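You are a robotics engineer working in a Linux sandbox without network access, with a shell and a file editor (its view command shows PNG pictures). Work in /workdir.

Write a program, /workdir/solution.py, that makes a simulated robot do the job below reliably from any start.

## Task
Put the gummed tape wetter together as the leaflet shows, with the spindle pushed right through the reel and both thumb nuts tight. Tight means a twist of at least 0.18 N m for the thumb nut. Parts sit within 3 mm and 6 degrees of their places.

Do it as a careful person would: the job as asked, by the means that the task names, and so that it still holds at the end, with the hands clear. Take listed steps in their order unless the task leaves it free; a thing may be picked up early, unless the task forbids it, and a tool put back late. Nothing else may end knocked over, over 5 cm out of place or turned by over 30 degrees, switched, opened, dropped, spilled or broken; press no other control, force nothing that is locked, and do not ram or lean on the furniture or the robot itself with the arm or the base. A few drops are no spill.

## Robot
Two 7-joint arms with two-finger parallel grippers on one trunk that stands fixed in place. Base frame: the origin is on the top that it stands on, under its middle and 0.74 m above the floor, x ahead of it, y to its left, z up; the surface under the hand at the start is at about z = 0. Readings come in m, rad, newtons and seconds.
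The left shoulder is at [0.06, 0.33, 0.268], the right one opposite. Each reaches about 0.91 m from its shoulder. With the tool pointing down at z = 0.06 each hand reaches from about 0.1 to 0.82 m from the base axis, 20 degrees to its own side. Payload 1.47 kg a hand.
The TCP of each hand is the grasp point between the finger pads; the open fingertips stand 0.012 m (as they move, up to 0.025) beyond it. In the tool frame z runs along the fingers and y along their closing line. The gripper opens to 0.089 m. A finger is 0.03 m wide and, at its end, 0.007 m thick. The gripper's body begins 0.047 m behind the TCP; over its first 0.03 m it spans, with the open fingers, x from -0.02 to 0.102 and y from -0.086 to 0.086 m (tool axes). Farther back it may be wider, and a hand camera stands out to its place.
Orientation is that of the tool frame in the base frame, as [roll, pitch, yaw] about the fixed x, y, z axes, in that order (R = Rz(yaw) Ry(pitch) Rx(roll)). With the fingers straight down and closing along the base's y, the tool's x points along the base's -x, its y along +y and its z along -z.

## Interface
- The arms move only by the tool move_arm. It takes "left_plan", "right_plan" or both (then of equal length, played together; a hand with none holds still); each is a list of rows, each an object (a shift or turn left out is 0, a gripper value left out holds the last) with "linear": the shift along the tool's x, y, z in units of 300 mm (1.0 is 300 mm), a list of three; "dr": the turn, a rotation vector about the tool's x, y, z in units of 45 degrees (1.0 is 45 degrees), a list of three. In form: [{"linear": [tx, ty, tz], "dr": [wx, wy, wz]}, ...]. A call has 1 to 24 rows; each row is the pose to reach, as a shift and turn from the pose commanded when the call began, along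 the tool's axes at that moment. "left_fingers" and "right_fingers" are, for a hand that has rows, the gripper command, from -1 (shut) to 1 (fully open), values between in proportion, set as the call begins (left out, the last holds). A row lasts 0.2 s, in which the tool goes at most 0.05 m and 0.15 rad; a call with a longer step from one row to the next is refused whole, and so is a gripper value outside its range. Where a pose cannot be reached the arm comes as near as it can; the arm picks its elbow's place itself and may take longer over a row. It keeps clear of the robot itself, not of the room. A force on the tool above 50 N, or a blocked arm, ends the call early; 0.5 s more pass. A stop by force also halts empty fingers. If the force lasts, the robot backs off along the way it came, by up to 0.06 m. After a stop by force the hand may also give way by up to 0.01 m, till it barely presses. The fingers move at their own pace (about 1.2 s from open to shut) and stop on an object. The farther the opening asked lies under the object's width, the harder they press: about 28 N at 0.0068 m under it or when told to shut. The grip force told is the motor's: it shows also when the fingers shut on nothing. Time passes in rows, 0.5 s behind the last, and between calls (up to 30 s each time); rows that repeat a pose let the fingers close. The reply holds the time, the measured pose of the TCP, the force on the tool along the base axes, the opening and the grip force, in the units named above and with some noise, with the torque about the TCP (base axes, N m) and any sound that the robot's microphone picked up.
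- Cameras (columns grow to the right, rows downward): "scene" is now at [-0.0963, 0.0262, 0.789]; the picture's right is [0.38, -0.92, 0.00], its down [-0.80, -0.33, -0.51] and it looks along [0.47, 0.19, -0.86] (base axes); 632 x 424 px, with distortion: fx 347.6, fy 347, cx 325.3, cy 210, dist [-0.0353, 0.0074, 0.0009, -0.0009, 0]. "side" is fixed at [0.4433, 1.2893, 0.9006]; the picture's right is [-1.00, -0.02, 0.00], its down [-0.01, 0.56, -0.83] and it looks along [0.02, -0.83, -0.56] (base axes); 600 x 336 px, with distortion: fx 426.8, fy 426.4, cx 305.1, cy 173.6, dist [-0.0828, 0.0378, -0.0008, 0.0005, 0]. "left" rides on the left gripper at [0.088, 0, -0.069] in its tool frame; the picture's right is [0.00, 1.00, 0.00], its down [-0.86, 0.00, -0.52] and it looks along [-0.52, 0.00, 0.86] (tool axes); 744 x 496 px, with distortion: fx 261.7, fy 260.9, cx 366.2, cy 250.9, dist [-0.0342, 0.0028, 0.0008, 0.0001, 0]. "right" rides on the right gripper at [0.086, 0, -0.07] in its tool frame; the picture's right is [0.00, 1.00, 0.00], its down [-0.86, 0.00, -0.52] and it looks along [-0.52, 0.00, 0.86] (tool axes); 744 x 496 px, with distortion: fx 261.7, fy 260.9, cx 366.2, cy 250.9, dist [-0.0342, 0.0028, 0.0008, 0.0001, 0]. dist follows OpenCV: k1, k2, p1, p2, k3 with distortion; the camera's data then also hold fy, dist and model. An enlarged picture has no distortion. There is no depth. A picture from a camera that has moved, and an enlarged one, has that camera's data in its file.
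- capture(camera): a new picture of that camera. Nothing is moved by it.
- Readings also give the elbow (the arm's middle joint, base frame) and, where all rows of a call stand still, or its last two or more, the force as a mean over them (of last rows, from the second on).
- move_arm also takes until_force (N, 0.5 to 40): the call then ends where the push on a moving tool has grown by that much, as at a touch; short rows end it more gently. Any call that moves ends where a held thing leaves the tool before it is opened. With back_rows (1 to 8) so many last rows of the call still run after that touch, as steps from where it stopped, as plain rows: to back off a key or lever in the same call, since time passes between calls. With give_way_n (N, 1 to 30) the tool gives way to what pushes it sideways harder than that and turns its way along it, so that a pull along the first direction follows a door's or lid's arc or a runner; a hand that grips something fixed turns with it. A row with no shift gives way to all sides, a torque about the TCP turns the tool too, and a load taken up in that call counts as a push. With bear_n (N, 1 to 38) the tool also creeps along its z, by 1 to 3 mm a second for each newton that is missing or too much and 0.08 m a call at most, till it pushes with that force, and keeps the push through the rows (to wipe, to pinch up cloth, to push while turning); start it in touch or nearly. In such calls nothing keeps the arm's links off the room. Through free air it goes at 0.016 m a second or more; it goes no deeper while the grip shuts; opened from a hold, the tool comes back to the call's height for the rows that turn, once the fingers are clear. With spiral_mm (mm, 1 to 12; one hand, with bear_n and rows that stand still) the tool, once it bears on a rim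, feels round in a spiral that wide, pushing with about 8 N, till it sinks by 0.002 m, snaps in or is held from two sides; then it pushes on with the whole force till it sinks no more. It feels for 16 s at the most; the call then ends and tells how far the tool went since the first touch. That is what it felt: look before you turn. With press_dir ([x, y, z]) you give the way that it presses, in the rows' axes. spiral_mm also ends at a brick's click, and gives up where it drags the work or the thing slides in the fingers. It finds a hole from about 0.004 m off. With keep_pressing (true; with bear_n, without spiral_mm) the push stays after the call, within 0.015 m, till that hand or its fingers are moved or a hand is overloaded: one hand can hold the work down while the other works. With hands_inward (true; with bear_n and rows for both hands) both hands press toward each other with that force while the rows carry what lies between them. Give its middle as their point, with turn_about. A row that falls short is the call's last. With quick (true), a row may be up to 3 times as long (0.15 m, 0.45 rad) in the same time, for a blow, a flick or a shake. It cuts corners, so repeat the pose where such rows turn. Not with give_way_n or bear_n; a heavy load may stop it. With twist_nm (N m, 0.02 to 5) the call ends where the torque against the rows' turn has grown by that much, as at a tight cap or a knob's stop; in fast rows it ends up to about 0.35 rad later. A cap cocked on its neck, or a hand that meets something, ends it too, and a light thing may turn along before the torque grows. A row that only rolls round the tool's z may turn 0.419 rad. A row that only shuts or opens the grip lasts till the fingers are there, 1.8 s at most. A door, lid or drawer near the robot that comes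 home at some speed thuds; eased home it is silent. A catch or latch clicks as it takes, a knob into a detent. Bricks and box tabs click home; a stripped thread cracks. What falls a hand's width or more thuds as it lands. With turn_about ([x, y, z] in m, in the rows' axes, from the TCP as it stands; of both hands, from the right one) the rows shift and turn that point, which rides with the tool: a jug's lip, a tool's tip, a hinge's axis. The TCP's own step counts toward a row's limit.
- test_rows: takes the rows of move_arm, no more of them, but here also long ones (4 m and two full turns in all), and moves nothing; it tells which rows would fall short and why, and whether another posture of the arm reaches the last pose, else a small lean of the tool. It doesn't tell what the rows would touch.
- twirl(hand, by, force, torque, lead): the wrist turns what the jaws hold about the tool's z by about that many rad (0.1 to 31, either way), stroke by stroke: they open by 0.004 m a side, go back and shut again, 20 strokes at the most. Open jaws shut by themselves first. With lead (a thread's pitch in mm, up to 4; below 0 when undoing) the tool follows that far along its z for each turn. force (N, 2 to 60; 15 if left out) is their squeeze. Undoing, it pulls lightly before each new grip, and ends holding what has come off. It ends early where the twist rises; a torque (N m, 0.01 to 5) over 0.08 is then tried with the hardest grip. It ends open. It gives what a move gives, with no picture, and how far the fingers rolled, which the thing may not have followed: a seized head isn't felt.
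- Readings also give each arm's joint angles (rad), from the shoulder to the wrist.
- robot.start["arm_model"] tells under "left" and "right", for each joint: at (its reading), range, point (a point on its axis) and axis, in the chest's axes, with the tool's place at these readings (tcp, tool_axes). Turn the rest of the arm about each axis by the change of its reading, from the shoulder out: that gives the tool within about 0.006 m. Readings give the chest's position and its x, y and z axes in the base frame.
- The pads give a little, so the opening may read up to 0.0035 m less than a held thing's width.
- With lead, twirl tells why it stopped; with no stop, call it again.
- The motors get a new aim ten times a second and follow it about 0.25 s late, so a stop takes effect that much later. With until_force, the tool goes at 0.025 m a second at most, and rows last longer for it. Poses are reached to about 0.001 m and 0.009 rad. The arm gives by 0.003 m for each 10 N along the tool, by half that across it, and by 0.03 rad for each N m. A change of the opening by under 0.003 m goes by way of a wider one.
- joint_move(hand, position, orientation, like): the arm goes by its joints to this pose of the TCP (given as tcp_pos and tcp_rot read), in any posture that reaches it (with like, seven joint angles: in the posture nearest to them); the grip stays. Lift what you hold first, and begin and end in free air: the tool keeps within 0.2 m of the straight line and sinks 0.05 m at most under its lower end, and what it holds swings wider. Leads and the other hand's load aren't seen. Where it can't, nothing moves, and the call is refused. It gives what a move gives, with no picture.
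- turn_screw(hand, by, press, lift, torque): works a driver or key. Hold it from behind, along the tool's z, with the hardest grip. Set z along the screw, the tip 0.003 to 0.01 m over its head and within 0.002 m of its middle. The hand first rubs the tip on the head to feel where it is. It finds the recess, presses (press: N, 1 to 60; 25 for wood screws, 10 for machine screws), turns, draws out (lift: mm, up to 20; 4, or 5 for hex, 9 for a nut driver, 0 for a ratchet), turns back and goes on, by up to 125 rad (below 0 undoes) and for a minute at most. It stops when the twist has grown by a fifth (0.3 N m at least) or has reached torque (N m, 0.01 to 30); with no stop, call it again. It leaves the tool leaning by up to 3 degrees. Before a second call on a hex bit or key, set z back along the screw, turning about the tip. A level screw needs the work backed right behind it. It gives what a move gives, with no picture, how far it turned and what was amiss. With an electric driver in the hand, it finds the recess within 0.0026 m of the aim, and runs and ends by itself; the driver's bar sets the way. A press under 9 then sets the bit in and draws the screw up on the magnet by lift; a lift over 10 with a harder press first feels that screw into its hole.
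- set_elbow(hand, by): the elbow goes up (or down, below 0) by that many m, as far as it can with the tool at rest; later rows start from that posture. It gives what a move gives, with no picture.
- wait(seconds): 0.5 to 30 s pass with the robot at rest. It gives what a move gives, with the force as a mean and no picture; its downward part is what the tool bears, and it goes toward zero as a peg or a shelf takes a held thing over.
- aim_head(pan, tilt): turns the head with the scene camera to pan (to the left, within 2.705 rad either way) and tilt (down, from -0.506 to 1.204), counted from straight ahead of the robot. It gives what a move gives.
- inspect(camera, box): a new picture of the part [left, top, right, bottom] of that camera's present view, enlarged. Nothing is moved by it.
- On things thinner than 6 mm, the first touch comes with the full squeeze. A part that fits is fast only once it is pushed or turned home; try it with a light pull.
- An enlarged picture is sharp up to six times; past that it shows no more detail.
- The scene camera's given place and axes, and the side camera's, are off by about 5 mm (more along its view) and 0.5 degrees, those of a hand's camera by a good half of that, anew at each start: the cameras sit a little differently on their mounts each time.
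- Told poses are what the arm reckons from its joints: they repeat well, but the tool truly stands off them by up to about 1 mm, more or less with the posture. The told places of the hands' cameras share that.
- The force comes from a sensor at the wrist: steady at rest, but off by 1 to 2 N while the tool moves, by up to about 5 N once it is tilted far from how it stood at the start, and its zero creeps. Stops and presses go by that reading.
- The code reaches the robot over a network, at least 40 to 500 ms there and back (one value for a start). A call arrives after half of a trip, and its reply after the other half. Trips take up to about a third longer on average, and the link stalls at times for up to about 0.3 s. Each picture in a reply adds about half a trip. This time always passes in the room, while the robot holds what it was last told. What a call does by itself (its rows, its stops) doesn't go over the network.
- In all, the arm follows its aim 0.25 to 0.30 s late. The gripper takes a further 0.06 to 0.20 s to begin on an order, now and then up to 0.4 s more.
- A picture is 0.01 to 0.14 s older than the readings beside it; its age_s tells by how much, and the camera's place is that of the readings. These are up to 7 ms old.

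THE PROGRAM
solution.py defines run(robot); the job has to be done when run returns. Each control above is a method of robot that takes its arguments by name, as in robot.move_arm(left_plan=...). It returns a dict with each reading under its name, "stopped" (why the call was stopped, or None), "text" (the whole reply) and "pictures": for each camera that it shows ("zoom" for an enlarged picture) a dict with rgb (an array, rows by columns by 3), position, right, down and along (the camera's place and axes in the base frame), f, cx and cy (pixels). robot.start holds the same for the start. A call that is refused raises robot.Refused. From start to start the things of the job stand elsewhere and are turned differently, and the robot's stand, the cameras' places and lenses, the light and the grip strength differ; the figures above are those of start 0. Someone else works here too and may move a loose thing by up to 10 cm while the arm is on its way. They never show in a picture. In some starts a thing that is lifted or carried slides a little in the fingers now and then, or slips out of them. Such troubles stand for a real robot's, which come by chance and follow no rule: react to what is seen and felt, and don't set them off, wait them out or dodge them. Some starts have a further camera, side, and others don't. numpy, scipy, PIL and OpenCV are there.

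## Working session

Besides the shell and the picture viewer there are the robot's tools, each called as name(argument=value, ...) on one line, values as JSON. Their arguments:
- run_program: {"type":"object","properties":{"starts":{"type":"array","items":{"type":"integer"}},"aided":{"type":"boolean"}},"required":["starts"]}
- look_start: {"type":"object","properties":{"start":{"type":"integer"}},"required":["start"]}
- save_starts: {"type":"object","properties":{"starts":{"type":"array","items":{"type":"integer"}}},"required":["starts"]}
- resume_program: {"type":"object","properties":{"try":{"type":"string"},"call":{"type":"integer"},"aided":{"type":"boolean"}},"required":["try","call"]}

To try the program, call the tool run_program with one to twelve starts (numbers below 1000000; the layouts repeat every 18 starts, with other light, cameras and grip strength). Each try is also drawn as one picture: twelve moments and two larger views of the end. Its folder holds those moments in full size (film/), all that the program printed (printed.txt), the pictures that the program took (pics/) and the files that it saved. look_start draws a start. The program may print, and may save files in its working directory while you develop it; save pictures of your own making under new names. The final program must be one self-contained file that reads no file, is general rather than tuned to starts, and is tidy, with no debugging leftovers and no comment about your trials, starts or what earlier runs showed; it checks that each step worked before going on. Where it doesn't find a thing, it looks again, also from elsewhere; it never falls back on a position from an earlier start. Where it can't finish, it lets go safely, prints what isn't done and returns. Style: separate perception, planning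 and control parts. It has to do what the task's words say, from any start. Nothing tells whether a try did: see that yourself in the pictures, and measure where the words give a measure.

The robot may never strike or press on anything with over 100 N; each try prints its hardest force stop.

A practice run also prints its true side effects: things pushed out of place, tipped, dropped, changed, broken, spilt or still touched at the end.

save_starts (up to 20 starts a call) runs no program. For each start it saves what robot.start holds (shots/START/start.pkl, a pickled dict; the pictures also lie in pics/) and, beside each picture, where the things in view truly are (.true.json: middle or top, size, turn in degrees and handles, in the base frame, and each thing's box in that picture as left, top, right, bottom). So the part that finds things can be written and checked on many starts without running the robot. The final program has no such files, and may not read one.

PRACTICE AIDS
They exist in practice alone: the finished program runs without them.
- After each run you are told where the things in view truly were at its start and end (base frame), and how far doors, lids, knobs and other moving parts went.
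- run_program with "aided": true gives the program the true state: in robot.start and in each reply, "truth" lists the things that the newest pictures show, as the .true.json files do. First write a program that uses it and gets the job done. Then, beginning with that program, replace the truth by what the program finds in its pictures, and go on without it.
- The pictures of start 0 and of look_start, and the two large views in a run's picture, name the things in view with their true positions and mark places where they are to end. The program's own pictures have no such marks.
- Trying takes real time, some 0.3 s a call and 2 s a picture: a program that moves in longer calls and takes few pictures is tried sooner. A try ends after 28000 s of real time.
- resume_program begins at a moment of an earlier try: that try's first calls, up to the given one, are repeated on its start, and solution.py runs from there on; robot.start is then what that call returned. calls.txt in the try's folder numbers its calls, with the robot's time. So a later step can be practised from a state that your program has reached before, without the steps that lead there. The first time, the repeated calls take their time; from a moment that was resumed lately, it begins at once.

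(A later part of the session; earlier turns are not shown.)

```bash
cd /workdir; cat src/2_fit.py src/3_find.py
```

```text
# =============================================================================================
# Perception: pictures, and fitting the edges of a shape to them
# =============================================================================================

def camera_pose(data):
    result = pose(data["position"])
    result[:3, :3] = np.column_stack([data["right"], data["down"], data["along"]])
    return result


def behind_balls(eye, points, balls):
    """Which points are hidden from the eye by one of the balls (x, y, z, radius)."""
    toward = balls[:, :3] - eye
    along = unit(points - eye) @ toward.T
    return ((along > 0) & ((toward ** 2).sum(1) - along ** 2 < balls[:, 3] ** 2)
            & (along < norm(points - eye, axis=1)[:, None] + balls[:, 3])).any(1)


def behind_bodies(eye, points, bodies, grow=0.8 * MM):
    """Which points are hidden from the eye by one of the bodies (shape, pose)."""
    hidden = np.zeros(len(points), bool)
    for shape, place in bodies:
        corners = shape.hull_points()
        ball = np.r_[apply(place, corners.mean(0)), norm(corners - corners.mean(0), axis=1).max() + 2 * grow]
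        near = np.flatnonzero((norm(ball[:3] - eye) < 1.2 * ball[3]) | behind_balls(eye, points, ball[None]))
        if len(near):
            hidden[near] |= shape.hides(apply(inv(place), points[near]), apply(inv(place), eye), grow)
    return hidden


class Picture:
    """A picture with its camera, and the robot as it stood: the camera's own hand, and balls round the rest."""

    def __init__(self, data, camera, balls, tool=None, opening=0.0):
        self.camera, self.balls, self.tool = camera, balls, tool
        self.rgb = np.asarray(data["rgb"])
        self.size = np.array(self.rgb.shape[1::-1])
        self.focal = np.array([data["f"], data.get("fy", data["f"])])
        self.centre = np.array([data["cx"], data["cy"]])
        self.dist = np.asarray(data.get("dist", np.zeros(5)), float)
        self.told = camera_pose(data)
        self.place = self.told
        self.blockers = [(POST, np.eye(4))] + ([] if tool is None else [(hand_shape(round(opening / MM)), tool)])
        self.levels = []

    @property
    def eye(self):
        return self.place[:3, 3]

    def project(self, points):
        """Pixels and depths of points; whatever lies far out of view gets the pixel (-1, -1)."""
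        local = (points - self.eye) @ self.place[:3, :3]
        depth = local[..., 2]
        x, y = local[..., 0] / np.maximum(depth, 1e-6), local[..., 1] / np.maximum(depth, 1e-6)
        k1, k2, p1, p2, k3 = self.dist
        r2 = np.minimum(x * x + y * y, 4.0)
        gain = 1 + r2 * (k1 + r2 * (k2 + r2 * k3))
        bent = np.stack([x * gain + 2 * p1 * x * y + p2 * (r2 + 2 * x * x),
                         y * gain + 2 * p2 * x * y + p1 * (r2 + 2 * y * y)], -1)
        return np.where((r2 < 4.0)[..., None], bent * self.focal + self.centre, -1.0), depth

    def inside(self, pixels, border=0):
        return ((pixels >= border) & (pixels <= self.size - 1 - border)).all(-1)

    def rays(self, pixels):
        matrix = np.array([[self.focal[0], 0, self.centre[0]], [0, self.focal[1], self.centre[1]], [0, 0, 1]])
        flat = cv2.undistortPoints(np.asarray(pixels, float).reshape(-1, 1, 2), matrix, self.dist)[:, 0]
        return np.c_[flat, np.ones(len(flat))] @ self.place[:3, :3].T

    def on_plane(self, pixels, height):
        rays = self.rays(pixels)
        return self.eye + rays * ((height - self.eye[2]) / np.minimum(rays[:, 2], -1e-3))[:, None]

    def sharpness(self, points):
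        """How much the picture tells about points on the bench: most from near by and from above."""
        toward = self.eye - points
        return (0.3 * np.maximum(toward[..., 2], 0)) ** 2 / (toward ** 2).sum(-1) ** 2

    def blocked(self, points, others=(), grow=0.8 * MM):
        return behind_balls(self.eye, points, self.balls) | behind_bodies(self.eye, points, [*self.blockers, *others], grow)

    def level(self, index):
        """The picture halved so many times, with the dark tones stretched, and the slope of its grain."""
        while len(self.levels) <= index:
            if self.levels:
                image = cv2.pyrDown(self.levels[-1][0])
            else:
                image = cv2.GaussianBlur(np.sqrt(self.rgb.astype(np.float32) / 255 + 0.02), (0, 0), 0.7)
            grain = np.median(norm(image[::4, 2::4] - image[::4, :-2:4], axis=2)) / 2
            self.levels.append((image, max(grain, 0.0008)))
        return self.levels[index]


@dataclass
class Fit:
    place: np.ndarray
    support: float      # the share of the edges in view that the pictures bear out
    length: float       # how much edge was in view
    mount: np.ndarray   # the correction of the camera's mount, where that was fitted too


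def visible_edges(shape, place, picture, others, step):
    """Points on the edges that the picture should show, in the shape's frame, and their directions."""
    eye = apply(inv(place), picture.eye)
    points, directions = shape.outline(eye, step)
    keep = picture.inside(picture.project(apply(place, points))[0], 4)
    keep &= norm(np.cross(directions, unit(points - eye)), axis=1) > 0.3
    points, directions = points[keep], directions[keep]
    if len(points):
        keep = ~shape.hides(points, eye, -0.25 * MM) & ~picture.blocked(apply(place, points), others)
        points, directions = points[keep], directions[keep]
    return points, directions


def seek_edges(picture, points, directions, span):
    """Looks across each edge point, within the span, for the picture's edge.

    Returns the direction in which a shift of the point shows, how far along it the edge lies, and
    how distinct it is (0 to 1).
    """
    pixels, depth = picture.project(points)
    along = unit(picture.project(points + 1e-4 * directions)[0] - pixels)
    across = np.c_[along[:, 1], -along[:, 0]]
    reach = span * picture.focal[0] / np.median(depth)
    level = int(max(0, np.ceil(np.log2(reach / 9))))
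    image, grain = picture.level(level)
    reach = max(reach / 2 ** level, 2.0)
    steps = np.arange(-np.ceil(reach) - 2, np.ceil(reach) + 3)
    profile = 0
    for aside in (-2.25, -0.75, 0.75, 2.25):
        spots = (pixels / 2 ** level + aside * along)[:, None] + steps[:, None] * across[:, None]
        profile = profile + cv2.remap(image, spots.astype(np.float32), None, cv2.INTER_LINEAR,
                                      borderMode=cv2.BORDER_REPLICATE)
    slope = norm(profile[:, 2:] - profile[:, :-2], axis=2) / 8
    before, here, after = slope[:, :-2], slope[:, 1:-1], slope[:, 2:]
    merit = ((here >= before) & (here > after)) * np.sqrt(here) * np.exp(-(steps[2:-2] / reach) ** 2)
    best = np.arange(len(points)), merit.argmax(1)
    nudge = 0.5 * (before[best] - after[best]) / (before[best] - 2 * here[best] + after[best] - 1e-9)
    offset = (steps[2:-2][best[1]] + np.clip(nudge, -0.5, 0.5)) * 2 ** level * depth / picture.focal[0]
    distinct = np.clip((here[best] / grain - 1.3) / 3, 0, 1) * (merit[best] > 0)
    flat = (pixels - picture.centre) / picture.focal
    return np.c_[across, -(across * flat).sum(1)] @ picture.place[:3, :3].T, offset, distinct


def fit_edges(shape, guess, pictures, slack, spans, others=(), axes=None, mount_slack=(0,) * 6):
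    """Moves a shape from the guess till its edges lie on those of the pictures.

    slack: how far the guess may be off, as three shifts and three turns along the given axes (the
    shape's own if left out). spans: how far to look for edges, round by round. With mount_slack the
    mount of the camera that took the pictures is fitted as well.
    """
    axes = (guess if axes is None else axes)[:3, :3]
    scale = np.r_[slack, mount_slack]
    step = np.clip(norm(np.ptp(shape.hull_points(), axis=0)) / 90, 0.7 * MM, 3 * MM)
    cameras = [picture.place for picture in pictures]
    state, place, support, count = np.zeros(12), guess, 0.0, 0
    for span in spans:
        views = [(p, *visible_edges(shape, place, p, others, step)) for p in pictures]
        views = [view for view in views if len(view[1])]
        count = sum(len(view[1]) for view in views)
        if count < 12:
            support = 0.0
            break
        for _ in range(2):
            rows, offsets, weights, fine = [], [], [], []
            for picture, points, directions in views:
                points = apply(place, points)
                normal, offset, distinct = seek_edges(picture, points, directions @ place[:3, :3].T, span)
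                lens = picture.place[:3, :3]
                rows.append(np.c_[normal @ axes, np.cross(points - place[:3, 3], normal) @ axes,
                                  -normal @ lens, -np.cross(points - picture.eye, normal) @ lens] * scale)
                offsets.append(offset)
                weights.append(distinct)
                fine.append(np.maximum(0.9 * norm(points - picture.eye, axis=1) / picture.focal[0], 0.45 * MM))
            rows, offsets, weights, fine = map(np.concatenate, (rows, offsets, weights, fine))
            width = np.maximum(span / 3, fine / 2)
            change = np.zeros(12)
            for _ in range(4):
                pull = weights / (width ** 2 + (offsets - rows @ change) ** 2) / 6
                change = np.linalg.solve(rows.T * pull @ rows + np.eye(12), rows.T * pull @ offsets - state)
            support = np.mean(weights * np.exp(-0.5 * ((offsets - rows @ change) / fine) ** 2))
            state += change
            shift, turn, *mount = (state * scale).reshape(4, 3)
            place = pose(guess[:3, 3] + axes @ shift, axes @ turn) @ pose(-guess[:3, 3]) @ guess
            for picture, camera in zip(pictures, cameras):
                picture.place = camera @ pose(*mount)
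    for picture, camera in zip(pictures, cameras):
        picture.place = camera
    return Fit(place, support, count * step, pose(*(state * scale)[6:].reshape(2, 3)))


WIDE_SPANS = (0.012, 0.008, 0.005, 0.003, 0.0015, 0.001)
FINE_SPANS = (0.004, 0.002, 0.001)


def clearly_better(fit, other):
    return other if other.support > fit.support + 0.07 else fit


def fit_lying(thing, pictures, others, spans):
    """Fits a thing that lies at about the height and the lean noted for it, unless the pictures insist on others."""
    kind = thing.kind
    turn = 0.0 if kind is NUT else 0.1
    lean = {REEL: 0.03, SPINDLE: 0.05}.get(kind, 0.01 if kind.grips else 0.003)
    fit = fit_edges(kind.shape, thing.place, pictures, (0.008, 0.008, 0.0007, lean, 0, turn), spans, others)
    if kind.grips and fit.support < 0.8:
        tip = 0 if len(kind.rolls) > 1 else 0.15
        slack = (0.008, 0.008, 0.006, 0.15, tip, turn)
        fit = clearly_better(fit, fit_edges(kind.shape, thing.place, pictures, slack, WIDE_SPANS, others))
    return fit


def fit_held(thing, tool, pictures):
    """Fits a part between the fingers, where it can only have slid or turned in the plane of the pads."""
    shape, tip = thing.kind.shape, 0.0 if thing.kind is REEL else 1.0
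    fit = fit_edges(shape, thing.place, pictures, (0.0012, 0.0003, 0.0006, 0.005, 0.015 * tip, 0.005), FINE_SPANS[1:], axes=tool)
    for slide, spans in ((0.003, FINE_SPANS), (0.008, WIDE_SPANS)):
        if fit.support < 0.85:
            slack = (slide, 0.0003, slide, 0.005, 30 * slide * tip, 0.005)
            fit = clearly_better(fit, fit_edges(shape, thing.place, pictures, slack, spans, axes=tool))
    return fit


# =============================================================================================
# Perception: finding the bench and the things on it by their colours
# =============================================================================================
# Colours are judged against the blue bench top nearby, which takes out the cast and the exposure
# of the camera and the colour of the light.

BENCH, GREY, DARK, LIGHT, RED, WOOD, YELLOW, PAPER = range(8)


def ramp(values, zero, one):
    return np.clip((values - zero) / (one - zero), 0, 1)


def blur(image, sigma):
    return cv2.GaussianBlur(image, (0, 0), sigma)


def sample(image, pixels):
    spots = np.resize(pixels.astype(np.float32), (len(pixels) // 1000 + 1, 1000, 2))
    return cv2.remap(image, spots, None, cv2.INTER_LINEAR).reshape(-1, *image.shape[2:])[:len(pixels)]


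class Colours:
    """How much each pixel of a picture belongs to each class of colour, and where the view is open."""

    def __init__(self, picture):
        self.picture = picture
        width, height = picture.size // 3
        pixels = (grid(range(height), range(width))[:, ::-1] + 0.5) * picture.size / (width, height) - 0.5
        self.sights = picture.on_plane(pixels, 0)
        self.open = ~picture.blocked(self.sights, grow=3 * MM).reshape(height, width)
        warmth, greenness, brightness = self.against_bench().transpose(2, 0, 1)
        plain = ramp(warmth, 0.58, 0.44)
        grey = plain * ramp(warmth, 0.07, 0.15) * ramp(abs(greenness), 0.13, 0.08)
        dark = np.maximum(grey * ramp(brightness, 0.05, -0.25), plain * ramp(brightness, -0.35, -0.7))
        light = np.maximum(grey * ramp(brightness, -0.1, 0.3), plain * ramp(brightness, 0.25, 0.5))
        self.classes = {
            BENCH: ramp(warmth, 0.15, 0.08) * ramp(abs(greenness), 0.1, 0.05) * (1 - dark) * (1 - light),
            GREY: np.max([grey, dark, light], 0), DARK: dark, LIGHT: light,
            RED: ramp(greenness, -0.08, -0.18) * ramp(warmth, 0.35, 0.55),
            WOOD: ramp(warmth, 0.38, 0.52) * ramp(greenness, -0.1, -0.04) * ramp(greenness, 0.17, 0.11),
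            YELLOW: ramp(greenness, 0.1, 0.17) * ramp(warmth, 0.45, 0.7),
            PAPER: ramp(warmth, 0.15, 0.25) * ramp(warmth, 0.75, 0.6) * ramp(brightness, -0.1, 0.3)}

    def against_bench(self):
        """Warmth, greenness and brightness as logarithms, less those of the bench, the coolest thing in view."""
        red, green, blue = np.log(blur(self.picture.rgb.astype(np.float32), 0.9) + 8).transpose(2, 0, 1)
        tones = np.dstack([red - blue, green - (red + blue) / 2, (red + green + blue) / 3])
        coarse = cv2.resize(tones, self.open.shape[::-1], interpolation=cv2.INTER_AREA)
        usable = self.open & (coarse[..., 2] > 3.3) & (coarse[..., 2] < 5.45)
        bench = coarse[..., 0] < np.percentile(coarse[..., 0][usable] if usable.any() else 0, 3) + 0.07
        for sigma in (9, 9, 9, 9, 9, 9, 4):
            bench = cv2.morphologyEx((bench & usable).astype(np.float32), cv2.MORPH_OPEN, np.ones((3, 3))) + 1e-9
            sums = np.dstack([coarse * bench[..., None], bench])
            sums = blur(sums, sigma) + 0.02 * blur(sums, 16) + 1e-3 * sums.mean((0, 1))
            nearby = sums[..., :3] / sums[..., 3:]
            bench = (abs(coarse - nearby) < (0.075, 0.05, 0.6)).all(2)
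        return tones - cv2.resize(nearby, tuple(self.picture.size))

    def at(self, points, colour, open_view):
        """The colour's share at some points, and how much the picture has to say there."""
        pixels, _ = self.picture.project(points)
        weight = sample(open_view.astype(np.float32), (pixels - 1) / 3) * self.picture.inside(pixels, 2)
        return sample(self.classes[colour], pixels), weight


def find_bench(views):
    """The bench top: its pose, with y toward its back, and its half length and half depth."""
    axis = np.arange(-1.3, 1.3, 0.01)
    cells = grid(axis, axis, [0])
    shares, weights = np.array([view.at(cells, BENCH, view.open) for view in views]).swapaxes(0, 1)
    blue = (shares * weights).max(0) > 0.7
    blue = cv2.morphologyEx(blue.reshape(len(axis), -1).astype(np.uint8), cv2.MORPH_OPEN, np.ones((5, 5)))
    _, patches, stats, _ = cv2.connectedComponentsWithStats(cv2.dilate(blue, np.ones((9, 9))))
    points = cells[(blue * (patches == 1 + stats[1:, cv2.CC_STAT_AREA].argmax())).ravel() > 0]

    def bounds(turn):
        return np.percentile(apply(turned(Z, -turn), points)[:, :2], (0.1, 99.9), axis=0)

    turn = min(np.arange(-180, 0) * DEG, key=lambda turn: np.ptp(bounds(turn), axis=0) @ (1, 1.2))
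    low, high = bounds(turn)
    return turned(Z, turn) @ pose((*(low + high) / 2, 0)), (high - low) / 2


# What each kind shows from above, as patches: colour, height over its origin, x and y extent (mm).
LOOKS = {
    FRAME: ((RED, 8, (-174, 174), (-49, 49)),),
    LEAFLET: ((PAPER, 5, (-208, 208), (-93, -60)), (PAPER, 5, (-208, 208), (-93, 60))),
    HOLDER: ((WOOD, 6, (-95, 95), (-55, 55)),),
    RACK: ((WOOD, 5, (-112, 112), (-35, 35)),),
    BUNDLE: ((WOOD, 16, (-119, 119), (-36, 36)),),
    REEL: ((WOOD, 10, (-57, 57), (-8, 8)), (WOOD, 42, (-40, 40), (-8, 8))),
    TROUGH: ((YELLOW, 4, (-27, 27), (-22, 22)),),
    SPINDLE: ((DARK, 0, (-12, 12), (-45, 2)), (GREY, 0, (-11, 11), (-45, 44)), (LIGHT, 0, (-8, 8), (4, 42))),
    BAR: ((LIGHT, 3, (-11, 11), (-44, 44)), (GREY, 3, (-11, 11), (-44, 44))),
    WETTING: ((LIGHT, 0, (-19, 19), (-16, 16)), (GREY, 0, (-16, 16), (-22, 22))),
    PRESSURE: ((DARK, 0, (-11, 11), (-16, 16)), (GREY, 0, (-5, 5), (-33, 33))),
    GUIDE: ((YELLOW, 0, (-8, 8), (-16, 16)),),
    NUT: ((DARK, 3, (-10, 10), (-10, 10)), (GREY, 3, (-10, 10), (-10, 10))),
}


class Chart:
    """A part of the bench seen from above: at any height, how much of a colour the pictures agree on."""
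    CELL = 3 * MM

    def __init__(self, views, points):
        self.views, self.open = views, [view.open for view in views]
        axes = [np.arange(low, high, self.CELL) for low, high in zip(points.min(0)[:2] - 0.08, points.max(0)[:2] + 0.08)]
        self.cells, self.size = grid(*axes, [0]), [len(axis) for axis in axes]
        self.wanted = np.flatnonzero(cKDTree(points[:, :2]).query(self.cells[:, :2], distance_upper_bound=0.08)[0] < 1)

    def cover(self, thing):
        """Leaves out the pixels that a thing accounts for; where parts may lie on it, only those of its colour."""
        for index, view in enumerate(self.views):
            covered = behind_bodies(view.picture.eye, view.sights, [thing.body], 2.5 * MM).reshape(view.open.shape)
            if thing.kind in (FRAME, HOLDER, RACK):
                covered &= cv2.resize(view.classes[LOOKS[thing.kind][0][0]], covered.shape[::-1]) > 0.4
            self.open[index] = self.open[index] & ~covered

    def layer(self, colour, height):
        points = self.cells[self.wanted] + height * Z
        total, weights = 0, 0.01
        for view, mask in zip(self.views, self.open):
            share, weight = view.at(points, colour, mask)
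            weight = weight * view.picture.sharpness(points)
            total, weights = total + share * weight, weights + weight
        layer = np.zeros(len(self.cells), np.float32)
        layer[self.wanted] = total / weights
        return layer.reshape(self.size)

    def stencil(self, xs, ys, turn):
        """Weights that take the mean over a patch less the mean over a band round it."""
        band = min(5 + 0.05 * max(np.ptp(xs), np.ptp(ys)), 10)
        half = int((np.hypot(np.abs(xs).max(), np.abs(ys).max()) + 3 * band) * MM / self.CELL)
        axis = np.arange(-half, half + 1) * self.CELL / MM
        x, y, _ = apply(turned(Z, -turn), grid(axis, axis, [0])).T
        outside = np.max([xs[0] - x, x - xs[1], ys[0] - y, y - ys[1]], 0)
        inner, outer = ramp(outside, 1.5, -1.5), ramp(abs(outside - 1.3 * band), 0.8 * band, 0.4 * band)
        return (inner / inner.sum() - outer / outer.sum()).reshape(len(axis), -1).astype(np.float32)

    def matches(self, kind, height, count):
        """The best places for a thing of this kind with its origin at this height, each with its merit."""
        turns = np.arange(0, 360 if kind in (LEAFLET, SPINDLE) else 10 if kind is NUT else 180, 10 if kind.grips else 4) * DEG
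        merits = 0
        for colour, z, xs, ys in LOOKS[kind]:
            layer = self.layer(colour, height + z * MM)
            merits = merits + np.array([cv2.filter2D(layer, -1, self.stencil(xs, ys, turn), borderType=cv2.BORDER_CONSTANT)
                                        for turn in turns]).reshape(len(turns), -1) / len(LOOKS[kind])
        if kind is LEAFLET:    # it stands to be read, so it faces the robot
            merits *= np.c_[-np.sin(turns), np.cos(turns)] @ unit(self.cells[:, :2]).T > 0.2
        best, found = merits.max(0), []
        for _ in range(count):
            cell = best.argmax()
            found.append((best[cell], pose(self.cells[cell] + height * Z, Z * turns[merits[:, cell].argmax()])))
            best[norm(self.cells - self.cells[cell], axis=1) < (0.025 if kind.grips else 0.07)] = -1
        return found


def best_pictures(pictures, thing, others):
    """The few pictures that show a thing best, of those that show a good part of it."""
    points = thing.corners()
    points = points[::len(points) // 30 + 1] + 0.002 * Z
    seen = {picture: np.mean(picture.inside(picture.project(points)[0], 4) & ~picture.blocked(points, others))
            for picture in pictures}
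    return sorted((picture for picture in pictures if seen[picture] > 0.3),
                  key=lambda picture: -seen[picture] ** 2 * picture.sharpness(thing.place[:3, 3]))[:4]


def search(chart, kind, known):
    """A further thing of this kind, if the colours and the edges in the pictures bear one out."""
    heights = {REEL: (0.068,), GUIDE: (0.031, kind.rest)}.get(kind, (kind.rest,))
    guesses = [match for height in heights for match in chart.matches(kind, height, 3)]
    least = max(0.25, max(merit for merit, _ in guesses) - 0.15)
    guesses = [(merit, place) for merit, place in guesses if merit > least]
    if kind is REEL:
        guesses += [(0.55, holder.place @ pose((x, 0, 0.068))) for holder in known if holder.kind is HOLDER for x in (-0.025, 0.025)]
    turns = {FRAME: (0, 180), HOLDER: (0, 180), SPINDLE: (0, 180), WETTING: (0, 45, 90, 135)}.get(kind, (0,))
    spans = WIDE_SPANS if kind.grips else (0.02, *WIDE_SPANS)
    pictures, others = [view.picture for view in chart.views], [thing.body for thing in known]
    best, best_score = None, 0.8 if kind is LEAFLET else 1.02
    for (merit, place), turn in product(guesses, turns):
        guess = Thing(kind, place @ turned(Z, turn * DEG))
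        fit = fit_lying(guess, best_pictures(pictures, guess, others), others, spans)
        if merit + fit.support > best_score:
            best, best_score = Thing(kind, fit.place), merit + fit.support
    return best
```

```bash
cd /workdir; cat src/4_plan.py
```

```text
# =============================================================================================
# Planning: the arms, the room around them, grasps and routes
# =============================================================================================

class Arm:
    """The kinematics of one arm, for many postures at a time."""

    def __init__(self, model, chest):
        self.zero = np.array(model["at"])
        self.low, self.high = np.array(model["range"]).T
        self.points = apply(chest, model["point"])
        self.axes = unit(np.array(model["axis"]) @ chest[:3, :3].T)
        self.tool = pose(model["tcp"])
        self.tool[:3, :3] = Rotation.from_matrix(np.array(model["tool_axes"]).T).as_matrix()
        self.tool = chest @ self.tool
        self.shoulder = self.points[0]

    def forward(self, postures):
        """The joints' points and axes and the tool's pose."""
        carried = np.tile(np.eye(4), (len(postures), 1, 1))
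        points, axes = [], []
        for point, axis, angles in zip(self.points, self.axes, (postures - self.zero).T):
            points.append(carried[:, :3, :3] @ point + carried[:, :3, 3])
            axes.append(carried[:, :3, :3] @ axis)
            cross = np.cross(np.eye(3), axis)
            joint = np.tile(np.eye(4), (len(postures), 1, 1))
            joint[:, :3, :3] += np.sin(angles)[:, None, None] * cross + (1 - np.cos(angles))[:, None, None] * (cross @ cross)
            joint[:, :3, 3] = point - joint[:, :3, :3] @ point
            carried = carried @ joint
        return np.stack(points, 1), np.stack(axes, 1), carried @ self.tool

    def tool_at(self, posture):
        return self.forward(np.array([posture]))[2][0]

    def solve(self, targets, seeds, locked, rounds=25):
        """Postures near the seeds that reach the targets with one joint locked, and whether they do."""
        postures = np.array(seeds, float)
        for _ in range(rounds):
            points, axes, tools = self.forward(postures)
            turn = Rotation.from_matrix(targets[:, :3, :3] @ tools[:, :3, :3].swapaxes(1, 2)).as_rotvec()
            error = np.c_[targets[:, :3, 3] - tools[:, :3, 3], 0.3 * turn]
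            slopes = np.concatenate([np.cross(axes, tools[:, None, :3, 3] - points), 0.3 * axes], 2)
            slopes[:, locked] = 0
            step = (slopes @ np.linalg.solve(slopes.swapaxes(1, 2) @ slopes + 2e-4 * np.eye(6), error[..., None]))[..., 0]
            postures += step / np.maximum(1, norm(step, axis=1) / 0.5)[:, None]
            postures[:, :6] = np.clip(postures[:, :6], self.low[:6] + 0.06, self.high[:6] - 0.06)
        return postures, norm(error, axis=1) < 0.5 * MM

    def reach(self, targets, swivel=0.0):
        """Postures for the targets with the elbow up or, given a swivel of the forearm, to one side."""
        toward = targets[:, :3, 3] - self.shoulder
        seeds = np.tile([0, 0, 0, 1.8, 0, 1.3, 0.0], (len(targets), 1))
        seeds[:, 0] = np.arctan2(toward[:, 1], toward[:, 0]) * self.axes[0, 2]
        _, axes, tools = self.forward(seeds)
        seeds[:, 6] = np.arctan2((np.cross(tools[:, :3, 0], targets[:, :3, 0]) * axes[:, 6]).sum(1),
                                 (tools[:, :3, 0] * targets[:, :3, 0]).sum(1))
        postures, reached = self.solve(targets, seeds, 2)
        if swivel:
            for share in (0.25, 0.5, 0.75, 1, 1):
                postures[:, 4] = swivel * share
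                postures, reached = self.solve(targets, postures, 4, 8)
        postures[:, 6] = (postures[:, 6] + np.pi) % (2 * np.pi) - np.pi
        return postures, reached & (abs(postures[:, 6]) < self.high[6] - 0.12)

    def strain(self, postures):
        """A cost for joints near their ends and for an arm near full stretch."""
        points = self.forward(postures)[0]
        spare = np.minimum(postures - self.low, self.high - postures)
        stretch = norm(points[:, 4] - self.shoulder, axis=1)
        return (np.maximum(0, 1 - spare / [0.4, 0.4, 0.4, 0.25, 0.4, 0.4, 0.8]) ** 2).sum(1) * 3 \
            + np.maximum(0, (stretch - 0.61) / 0.02) ** 2

    def column(self):
        """Balls (x, y, z, radius) round the part of the arm that stays where it is."""
        x, y, top = self.shoulder
        return np.array([(x, y, 0, 0.066), (x - 0.07, y, 0.025, 0.032), *((x, y, z, 0.056) for z in np.arange(0.025, top + 0.02, 0.025))])

    def links(self, postures):
        """Balls round the links: those of the shoulder first, those of the wrist last."""
        points, axes, tools = self.forward(postures)
        shoulder, elbow, wrist = points[:, 0], points[:, 3], points[:, 4]
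        upward, inward = unit(points[:, 2] - shoulder), -np.sign(self.shoulder[1]) * axes[:, 1]
        backward = axes[:, 4] * np.sign(self.axes[4] @ (self.points[3] - self.points[4]))
        flange = tools[:, :3, 3] - 0.19 * tools[:, :3, 2]
        balls = [(shoulder + up * upward + aside * inward, 0.062)
                 for up, aside in ((0, 0), (0, 0.06), (0.07, 0.06), (0.14, 0.045), (0.2, 0.01))]
        balls += [(elbow + side * 0.04 * axes[:, 3], 0.06) for side in (-1, 1)]
        balls += [(wrist + back * backward, 0.058) for back in (0.31, 0.25, 0.19, 0.13)]
        balls += [(wrist + back * backward + side * 0.033 * axes[:, 5], 0.052) for back in (0.07, 0) for side in (-1, 1)]
        balls += [(points[:, 6] + (flange - points[:, 6]) * share, 0.045) for share in (-0.7, 0, 1)]
        return np.stack([np.c_[centres, np.full(len(centres), radius)] for centres, radius in balls], 1)

    def balls(self, postures):
        """Balls round the whole arm with its hand, in all the given postures."""
        postures = np.atleast_2d(postures)
        hand = np.array([(0, 0, -0.02, 0.06), (0, 0, -0.07, 0.085), (0, 0, -0.13, 0.06), (0.09, 0, -0.08, 0.03)])
        tools = self.forward(postures)[2]
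        return np.vstack([*self.links(postures), *(np.c_[apply(tool, hand[:, :3]), hand[:, 3]] for tool in tools)])


def fixed_balls(arms):
    return np.vstack([POLE, *(arm.column() for arm in arms.values())])


def surface_points(shape, spacing):
    """Points spread over the faces of a shape made of boxes."""
    points = []
    for corners in shape.corners:
        low, high = corners.min(0), corners.max(0)
        block = grid(*(np.linspace(a, b, max(2, round((b - a) / spacing) + 1)) for a, b in zip(low, high)))
        points.append(block[(np.isclose(block, low) | np.isclose(block, high)).any(1)])
    return np.vstack(points)


@lru_cache(None)
def hand_points(opening_mm):
    fine = surface_points(hand_shape(opening_mm), 0.008)
    coarse = surface_points(hand_shape(opening_mm), 0.018)
    return np.vstack([fine[fine[:, 2] > -0.03], coarse[coarse[:, 2] <= -0.03], surface_points(CAMERA_BODY, 0.015)])


def ball_gaps(balls, others):
    """The least gap from each ball to any of the others."""
    return (norm(balls[..., None, :3] - others[:, :3], axis=-1) - others[:, 3]).min(-1) - balls[..., 3]


class Room:
    """What is known of the place: the things in it, its walls and the robot's own fixed parts."""
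    FAR = 0.06

    def __init__(self, arms):
        self.arms = arms
        self.things = []
        self.walls = np.zeros((0, 3))    # each as its normal's x and y, and its distance from the origin
        self.spots = np.zeros((0, 3))    # points well inside the bench top
        self.floor = 0.0                 # how high unknown things may stand
        self.shunned = []                # stances that have not worked out

    @property
    def frame(self):
        return self.find(FRAME)[0]

    def find(self, kind):
        return [thing for thing in self.things if thing.kind is kind]

    def bodies(self, skip=()):
        return [thing.body for thing in self.things if thing not in skip]

    def missing(self):
        return [kind for kind, count in STOCK.items() if len(self.find(kind)) < count and kind is not BUNDLE]

    def move_frame(self, place):
        """Notes a new place for the frame, with the parts that are in it."""
        change = place @ inv(self.frame.place)
        for thing in self.things:
            if thing.step or thing.kind is FRAME:
                thing.place = change @ thing.place

    def set_bench(self, bench, half):
        """Walls stand behind the bench and beyond its right end."""
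        self.walls = np.array([(*bench[:2, axis], bench[:2, axis] @ bench[:2, 3] + half[axis] + gap)
                               for axis, gap in ((0, 0.12), (1, 0.01))])
        spots = apply(bench, grid(*(np.linspace(0.055 - h, h - 0.055, int(h / 0.016)) for h in half), [0]))
        reach = np.min([norm(spots - arm.shoulder, axis=1) for arm in self.arms.values()], 0)
        self.spots = spots[reach < 0.9]

    def point_gaps(self, points, skip=(), radius=0.0):
        """How far points (or balls) are from things and walls, up to FAR. The bench does not count."""
        flat = points.reshape(-1, 3)
        radius = np.broadcast_to(radius, points.shape[:-1]).reshape(-1)
        gaps = np.full(len(flat), self.FAR)
        for normal_x, normal_y, offset in self.walls:
            gaps = np.minimum(gaps, offset - flat[:, :2] @ (normal_x, normal_y) - radius)
        for shape, place in [*self.bodies(skip), (POST, np.eye(4))]:
            corners = shape.hull_points()
            local = apply(inv(place), flat)
            outside = np.maximum(corners.min(0) - local, local - corners.max(0)).max(1) - radius
            near = np.flatnonzero(outside < self.FAR)
            for chunk in np.array_split(near, len(near) // 20000 + 1) if len(near) else ():
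                gaps[chunk] = np.minimum(gaps[chunk], shape.distance(local[chunk]) - radius[chunk])
        return gaps.reshape(points.shape[:-1])

    def hand_gaps(self, tools, points, skip=(), balls=None):
        """The least gap round points that ride on the tool, for each of its poses."""
        moved = points @ tools[:, :3, :3].swapaxes(1, 2) + tools[:, None, :3, 3]
        gaps = self.point_gaps(moved, skip).min(1)
        balls = fixed_balls(self.arms) if balls is None else np.vstack([fixed_balls(self.arms), balls])
        for ball in balls:
            near = norm(tools[:, :3, 3] - ball[:3], axis=1) < 0.3 + ball[3]
            if near.any():
                gaps[near] = np.minimum(gaps[near], norm(moved[near] - ball[:3], axis=2).min(1) - ball[3])
        return gaps

    def arm_gaps(self, hand, postures, balls=None):
        """The least gap round the links. Of the other arm only the column counts, and the given balls."""
        links = self.arms[hand].links(postures)
        others = [POLE, self.arms[other_hand(hand)].column()] + ([] if balls is None else [balls])
        gaps = np.minimum(self.point_gaps(links[..., :3], radius=links[..., 3]), ball_gaps(links, np.vstack(others)))
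        return np.minimum(gaps[:, 2:].min(1), ball_gaps(links[:, -5:], self.arms[hand].column()).min(1) + 0.01)


def other_hand(hand):
    return HANDS[1 - HANDS.index(hand)]


@dataclass(eq=False)
class Stance:
    """A way for an arm to stand ready at `ready` and go straight on from there to `work`."""
    hand: str
    work: np.ndarray
    ready: np.ndarray
    posture: np.ndarray          # at `ready`
    work_posture: np.ndarray
    cost: float
    index: int                   # which of the asked poses it is for


def stances(room, hand, works, readies, opening, skip=(), least_gap=2 * MM, swivels=(0,)):
    """The stances that reach the asked poses and keep clear of everything, cheapest first."""
    arm, works, readies = room.arms[hand], np.array(works), np.array(readies)
    points = hand_points(round(opening / MM))
    found = []
    index = np.flatnonzero((points @ works[:, 2, :3].T + works[:, 2, 3]).min(0) > room.floor + 1.2 * MM)
    gaps = np.full(len(works), np.nan)
    for swivel in swivels if len(index) else ():
        low, reached = arm.reach(works[index], swivel)
        high, also = arm.solve(readies[index], low, 4 if swivel else 2, 12)
        good = reached & also & (abs(high[:, 6]) < arm.high[6] - 0.12)
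        if not good.any():
            continue
        low, high, chosen = low[good], high[good], index[good]
        fresh = chosen[np.isnan(gaps[chosen])]
        if len(fresh):
            halfway = works[fresh].copy()
            halfway[:, :3, 3] = (works[fresh, :3, 3] + readies[fresh, :3, 3]) / 2
            gaps[fresh] = np.min([room.hand_gaps(tools, points, skip) for tools in (works[fresh], halfway, readies[fresh])], 0)
        arm_gaps = np.minimum(room.arm_gaps(hand, low), room.arm_gaps(hand, high))
        costs = np.maximum(arm.strain(low), arm.strain(high)) + 2 * abs(swivel) \
            + 0.04 / np.maximum(gaps[chosen], MM) + 0.08 / np.maximum(arm_gaps, MM) \
            + 10 * np.arccos(np.clip(-works[chosen, 2, 2], -1, 1)) \
            + sum(7 * (norm(works[chosen] - old.work, axis=(1, 2)) < 0.2) for old in room.shunned if old.hand == hand)
        found += [Stance(hand, works[i], readies[i], high[k], low[k], costs[k], i)
                  for k, i in enumerate(chosen) if gaps[i] > least_gap and arm_gaps[k] > 3 * MM]
    return sorted(found, key=lambda stance: stance.cost)


HOVER, CLEAR = 0.09, 0.035       # how far off the hand stands ready to pick, and a part to go in
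PICK_PLAY, PUT_PLAY = 0.014, 0.008   # how much wider than the part the fingers stand then
SWIVELS = (0, -0.7, 0.7, -1.4, 1.4)


@dataclass(eq=False)
class Goal:
    """Where a part is to be put, and the straight way out of there."""
    place: np.ndarray
    way_out: np.ndarray
    travel: float
    step: Step = None


def goal_of(step, frame):
    return Goal(step.seat(frame), frame[:3, :3] @ step.way_out, step.travel * MM, step)


@dataclass(eq=False)
class Hold:
    """How a part sits in a hand."""
    tool: np.ndarray             # the tool's pose in the part's frame
    width: float
    cost: float = 0.0


def holds_of(thing, grips, pitches):
    """The ways to hold a part, the upright and deep ones first."""
    holds = [Hold(grip.tool(pitch, depth, thing.place[2, 3]), grip.width * MM,
                  0.1 * abs(pitch) + 3 * (depth < grip.depths[0]) + 4 * (grip is not thing.kind.grips[0]))
             for grip, pitch in product(grips, pitches) for depth in grip.depths]
    holds = [hold for hold in holds
             if thing.kind.shape.distance(apply(hold.tool, hand_points(round(hold.width / MM) + 2))).min() > 0]
    return sorted(holds, key=lambda hold: hold.cost)


def plan_picks(room, hand, thing, hold):
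    works = thing.place @ thing.kind.alike() @ hold.tool
    return stances(room, hand, works, works @ pose(-HOVER * Z), hold.width + PICK_PLAY, [thing], swivels=SWIVELS)


def plan_puts(room, hand, thing, hold, goal):
    works = goal.place @ thing.kind.alike() @ hold.tool
    readies = pose(goal.way_out * (goal.travel + CLEAR)) @ works
    return stances(room, hand, works, readies, hold.width + PUT_PLAY, [thing], MM, SWIVELS)


@dataclass(eq=False)
class Transfer:
    hold: Hold
    pick: Stance
    put: Stance
    goal: Goal
    cost: float


def plan_transfer(room, thing, goal):
    """The best way to bring a part to its goal in one grip, if there is one."""
    best = None
    pitches = (0,) if thing.kind in (REEL, NUT) else LEANS[:5]
    for hold, hand in product(holds_of(thing, thing.kind.grips[:1], pitches), HANDS):
        if best and best.cost < best.put.cost + hold.cost + 3:
            break
        puts = plan_puts(room, hand, thing, hold, goal)
        picks = plan_picks(room, hand, thing, hold) if puts else []
        if picks and (best is None or hold.cost + picks[0].cost + puts[0].cost < best.cost):
            best = Transfer(hold, picks[0], puts[0], goal, hold.cost + picks[0].cost + puts[0].cost)
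    return best


def free_goals(room, thing, near):
    """Places on the bench with room for a hand all round, the nearest first."""
    spots = room.spots
    gaps = np.min([room.point_gaps(spots + (0, 0, z), [thing], 0.03) for z in (0.01, 0.08)], 0)
    off_columns = np.min([norm(spots[:, :2] - arm.shoulder[:2], axis=1) for arm in room.arms.values()], 0)
    merit = 8 * gaps + 4 * np.minimum(off_columns, 0.3) + 4 * np.minimum(norm(spots, axis=1), 0.22) \
        - norm(spots[:, :2] - near[:2], axis=1)
    merit[gaps < 0.015] = -np.inf
    while merit.max() > -np.inf:
        spot = spots[merit.argmax()]
        merit[norm(spots - spot, axis=1) < 0.06] = -np.inf
        for turn in (0,) if thing.kind is NUT else (0, 90, -90, 180)[:4 // len(thing.kind.flips)]:
            yield Goal(pose(spot + Z * thing.kind.rest, Z * (yaw_of(thing.place) + turn * DEG)), Z, 0.02)


def plan_relay(room, thing, goal):
    """A transfer to a free place on the bench from where the part can go on to its goal."""
    picks = []
    for hold, hand in product(holds_of(thing, thing.kind.grips, (*LEANS, -45, 45)), HANDS):
        if len(picks) < 4 or hold.cost < picks[0][0] - 3:
            picks += [(hold.cost + pick.cost, hold, pick) for pick in plan_picks(room, hand, thing, hold)[:1]]
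            picks.sort(key=lambda pick: pick[0])
    best, lying = None, thing.place
    for stop in islice(free_goals(room, thing, lying[:3, 3]), 24 if picks else 0):
        thing.place = stop.place
        onward = plan_transfer(room, thing, goal)
        thing.place = lying
        for cost, hold, pick in picks[:6] if onward else ():
            puts = plan_puts(room, pick.hand, thing, hold, stop)
            if puts and (best is None or cost + puts[0].cost + onward.cost < best.cost):
                best = Transfer(hold, pick, puts[0], stop, cost + puts[0].cost + onward.cost)
        if best and best.put.cost < 10 + best.pick.cost / 2 and onward and onward.pick.cost < 6:
            break
    return best


def route_gap(room, hand, waypoints, points, skip, balls):
    """How much room there is along a route in joint space, beyond what its two ends have."""
    arm = room.arms[hand]
    path = np.vstack([np.linspace(a, b, int(abs(b - a).max() / 0.05) + 2) for a, b in zip(waypoints, waypoints[1:])])
    tools = arm.forward(path)[2]
    gaps = np.min([room.hand_gaps(tools, points, skip, balls), room.arm_gaps(hand, path, balls),
                   (points @ tools[:, 2, :3].T + tools[:, 2, 3]).min(0) - room.floor], 0)
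    travelled = np.r_[0, np.cumsum(abs(np.diff(path, axis=0)).max(1))]
    wanted = np.minimum(gaps[0] + 0.04 * travelled, gaps[-1] + 0.04 * (travelled[-1] - travelled)) - 3 * MM
    return (gaps - np.minimum(wanted, 0.025)).min()


def plan_route(room, hand, start, goal, points, skip, balls):
    """Waypoints in joint space from one posture to another, as low and direct as is clear."""
    arm = room.arms[hand]
    ends = np.array([start, goal])
    tools = arm.forward(ends)[2]
    routes = [[start, goal]]
    for height, inward in ((0.14, 0), (0.19, 0), (0.24, 0), (0.3, 0), (0.3, 0.5), (0.37, 0.5), (0.37, 1), (0.46, 1)):
        raised = tools.copy()
        raised[:, 2, 3] = np.maximum(raised[:, 2, 3], height)
        outward = raised[:, :2, 3] - arm.shoulder[:2]
        raised[:, :2, 3] += inward * (0.27 * unit(outward) - outward)
        vias = arm.solve(raised, ends, 2)[0]
        vias[:, 6] = np.clip(vias[:, 6], arm.low[6] + 0.1, arm.high[6] - 0.1)
        first, second = ([via] if abs(via - end).max() > 0.03 else [] for via, end in zip(vias, ends))
        routes += [[start, *first, *second, goal]] if first or second else []
    best, best_gap = None, -0.018
    for route in routes:
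        gap = route_gap(room, hand, route, points, skip, balls)
        if gap > 0:
            return route[1:]
        if gap > best_gap:
            best, best_gap = route[1:], gap
    if best is None:
        raise Setback(f"no clear route for the {hand} arm")
    return best


def plan_parking(room, hand, avoid):
    """Postures in which the arm is out of the way of the given balls, best first."""
    arm = room.arms[hand]
    outward = np.sign(arm.shoulder[1])
    spots = grid(outward * np.arange(-40, 130, 20) * DEG, (0.24, 0.34), (0.3, 0.42))
    tools = np.array([pose((*arm.shoulder[:2], 0), Z * bearing) @ pose((reach, 0, height), Z * outward * np.pi / 2) @ DOWN
                      for bearing, reach, height in spots])
    postures, reached = arm.reach(tools)
    gaps = np.minimum(room.hand_gaps(tools, hand_points(89), balls=avoid), room.arm_gaps(hand, postures, avoid))
    merit = np.where(reached, gaps, -1) - 0.004 * abs(outward * spots[:, 0] - 1.0)
    return [postures[i] for i in np.argsort(-merit)[:4] if reached[i] and gaps[i] > 0]


def coverage(room, picture, cells, tool=None, balls=None):
    """How well a hand's picture shows each point, or would from another pose of the tool (0 to 1)."""
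    move, balls = (np.eye(4), picture.balls) if tool is None else (tool @ inv(picture.tool), balls)
    eye, moved = apply(move, picture.eye), apply(inv(move), cells)
    quality = ramp(norm(cells - eye, axis=1), 0.66, 0.5) * ramp(unit(eye - cells)[:, 2], 0.5, 0.72)
    quality *= picture.inside(picture.project(moved)[0], 25)
    seen = np.flatnonzero(quality)
    quality[seen] *= ~(behind_balls(eye, cells[seen], balls)
                       | behind_bodies(eye, cells[seen], [(shape, move @ place) for shape, place in picture.blockers[1:]]
                                       + [picture.blockers[0], *room.bodies()], 4 * MM))
    return quality


def plan_views(room, hand, picture, cells, height):
    """Stances from which the hand's camera might look over the bench, each with how well it shows the cells."""
    arm = room.arms[hand]
    spots = grid(np.arange(-100, 101, 25) * DEG, (0.24, 0.36, 0.48), np.arange(0, 360, 45) * DEG)
    tools = np.array([pose((*arm.shoulder[:2], 0), Z * bearing) @ pose((reach, 0, height), Z * turn) @ DOWN
                      for bearing, reach, turn in spots])
    return [(stance, coverage(room, picture, cells, stance.work,
                              np.vstack([fixed_balls(room.arms), arm.links(stance.posture[None])[0, :-3]])))
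            for stance in stances(room, hand, tools, tools, 0.089, least_gap=0.03) if stance.cost < 6]


def plan_calibration(room, hand, frame):
    """Three stances from which the hand's camera sees the frame from different sides."""
    spots = grid((-0.08, 0, 0.08), np.arange(0, 360, 30), (0.16, 0.21))
    tools = np.array([frame @ pose((x, 0, z), Z * turn * DEG) @ DOWN for x, turn, z in spots])
    found = stances(room, hand, tools, tools, 0.089, least_gap=0.02)
    chosen = []
    for _ in range(3):
        def cost(stance):
            turns = [angle_between(stance.work[:3, 0], other.work[:3, 0]) for other in chosen]
            return stance.cost + 10 * abs(spots[stance.index, 0]) - 6 * min([*turns, 1.6])
        chosen += sorted(found, key=cost)[:1]
    return sorted(chosen, key=lambda stance: stance.posture[6])


def plan_strokes(room, hand, posture, upright, nut, balls):
    """The least and the most that the tool may be turned about its z from the upright pose over a nut."""
    arm = room.arms[hand]
    angles = np.arange(-24, 25) * 0.1
    tools = np.array([upright @ turned(Z, angle) for angle in angles])
    wrist = posture[6] + angles * np.sign(arm.axes[6] @ arm.tool[:3, 2])
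    gaps = room.hand_gaps(tools, hand_points(round((NUT.grips[0].width * MM + PUT_PLAY) / MM)), [nut], balls)
    free = (gaps > min(2 * MM, gaps[24] - 0.5 * MM)) & (abs(wrist) < arm.high[6] - 0.2)
    back, on = (np.argmin(np.r_[side, False]) for side in (free[23::-1], free[25:]))
    return -0.1 * min(back, 24 - on), 0.1 * on


def squared_hold(found, planned, kind):
    """The hold once the shut fingers have centred the part and squared it up with their pads."""
    part = inv(found)
    turns = part @ kind.alike()
    nominal = inv(planned)
    part = turns[np.einsum("nij,ij->n", turns[:, :3, :3], nominal[:3, :3]).argmax()]
    result = pose(turn=Y * rotvec(part @ planned)[1]) @ nominal
    result[:3, 3] = part[0, 3], nominal[1, 3], part[2, 3]
    return inv(result)
```

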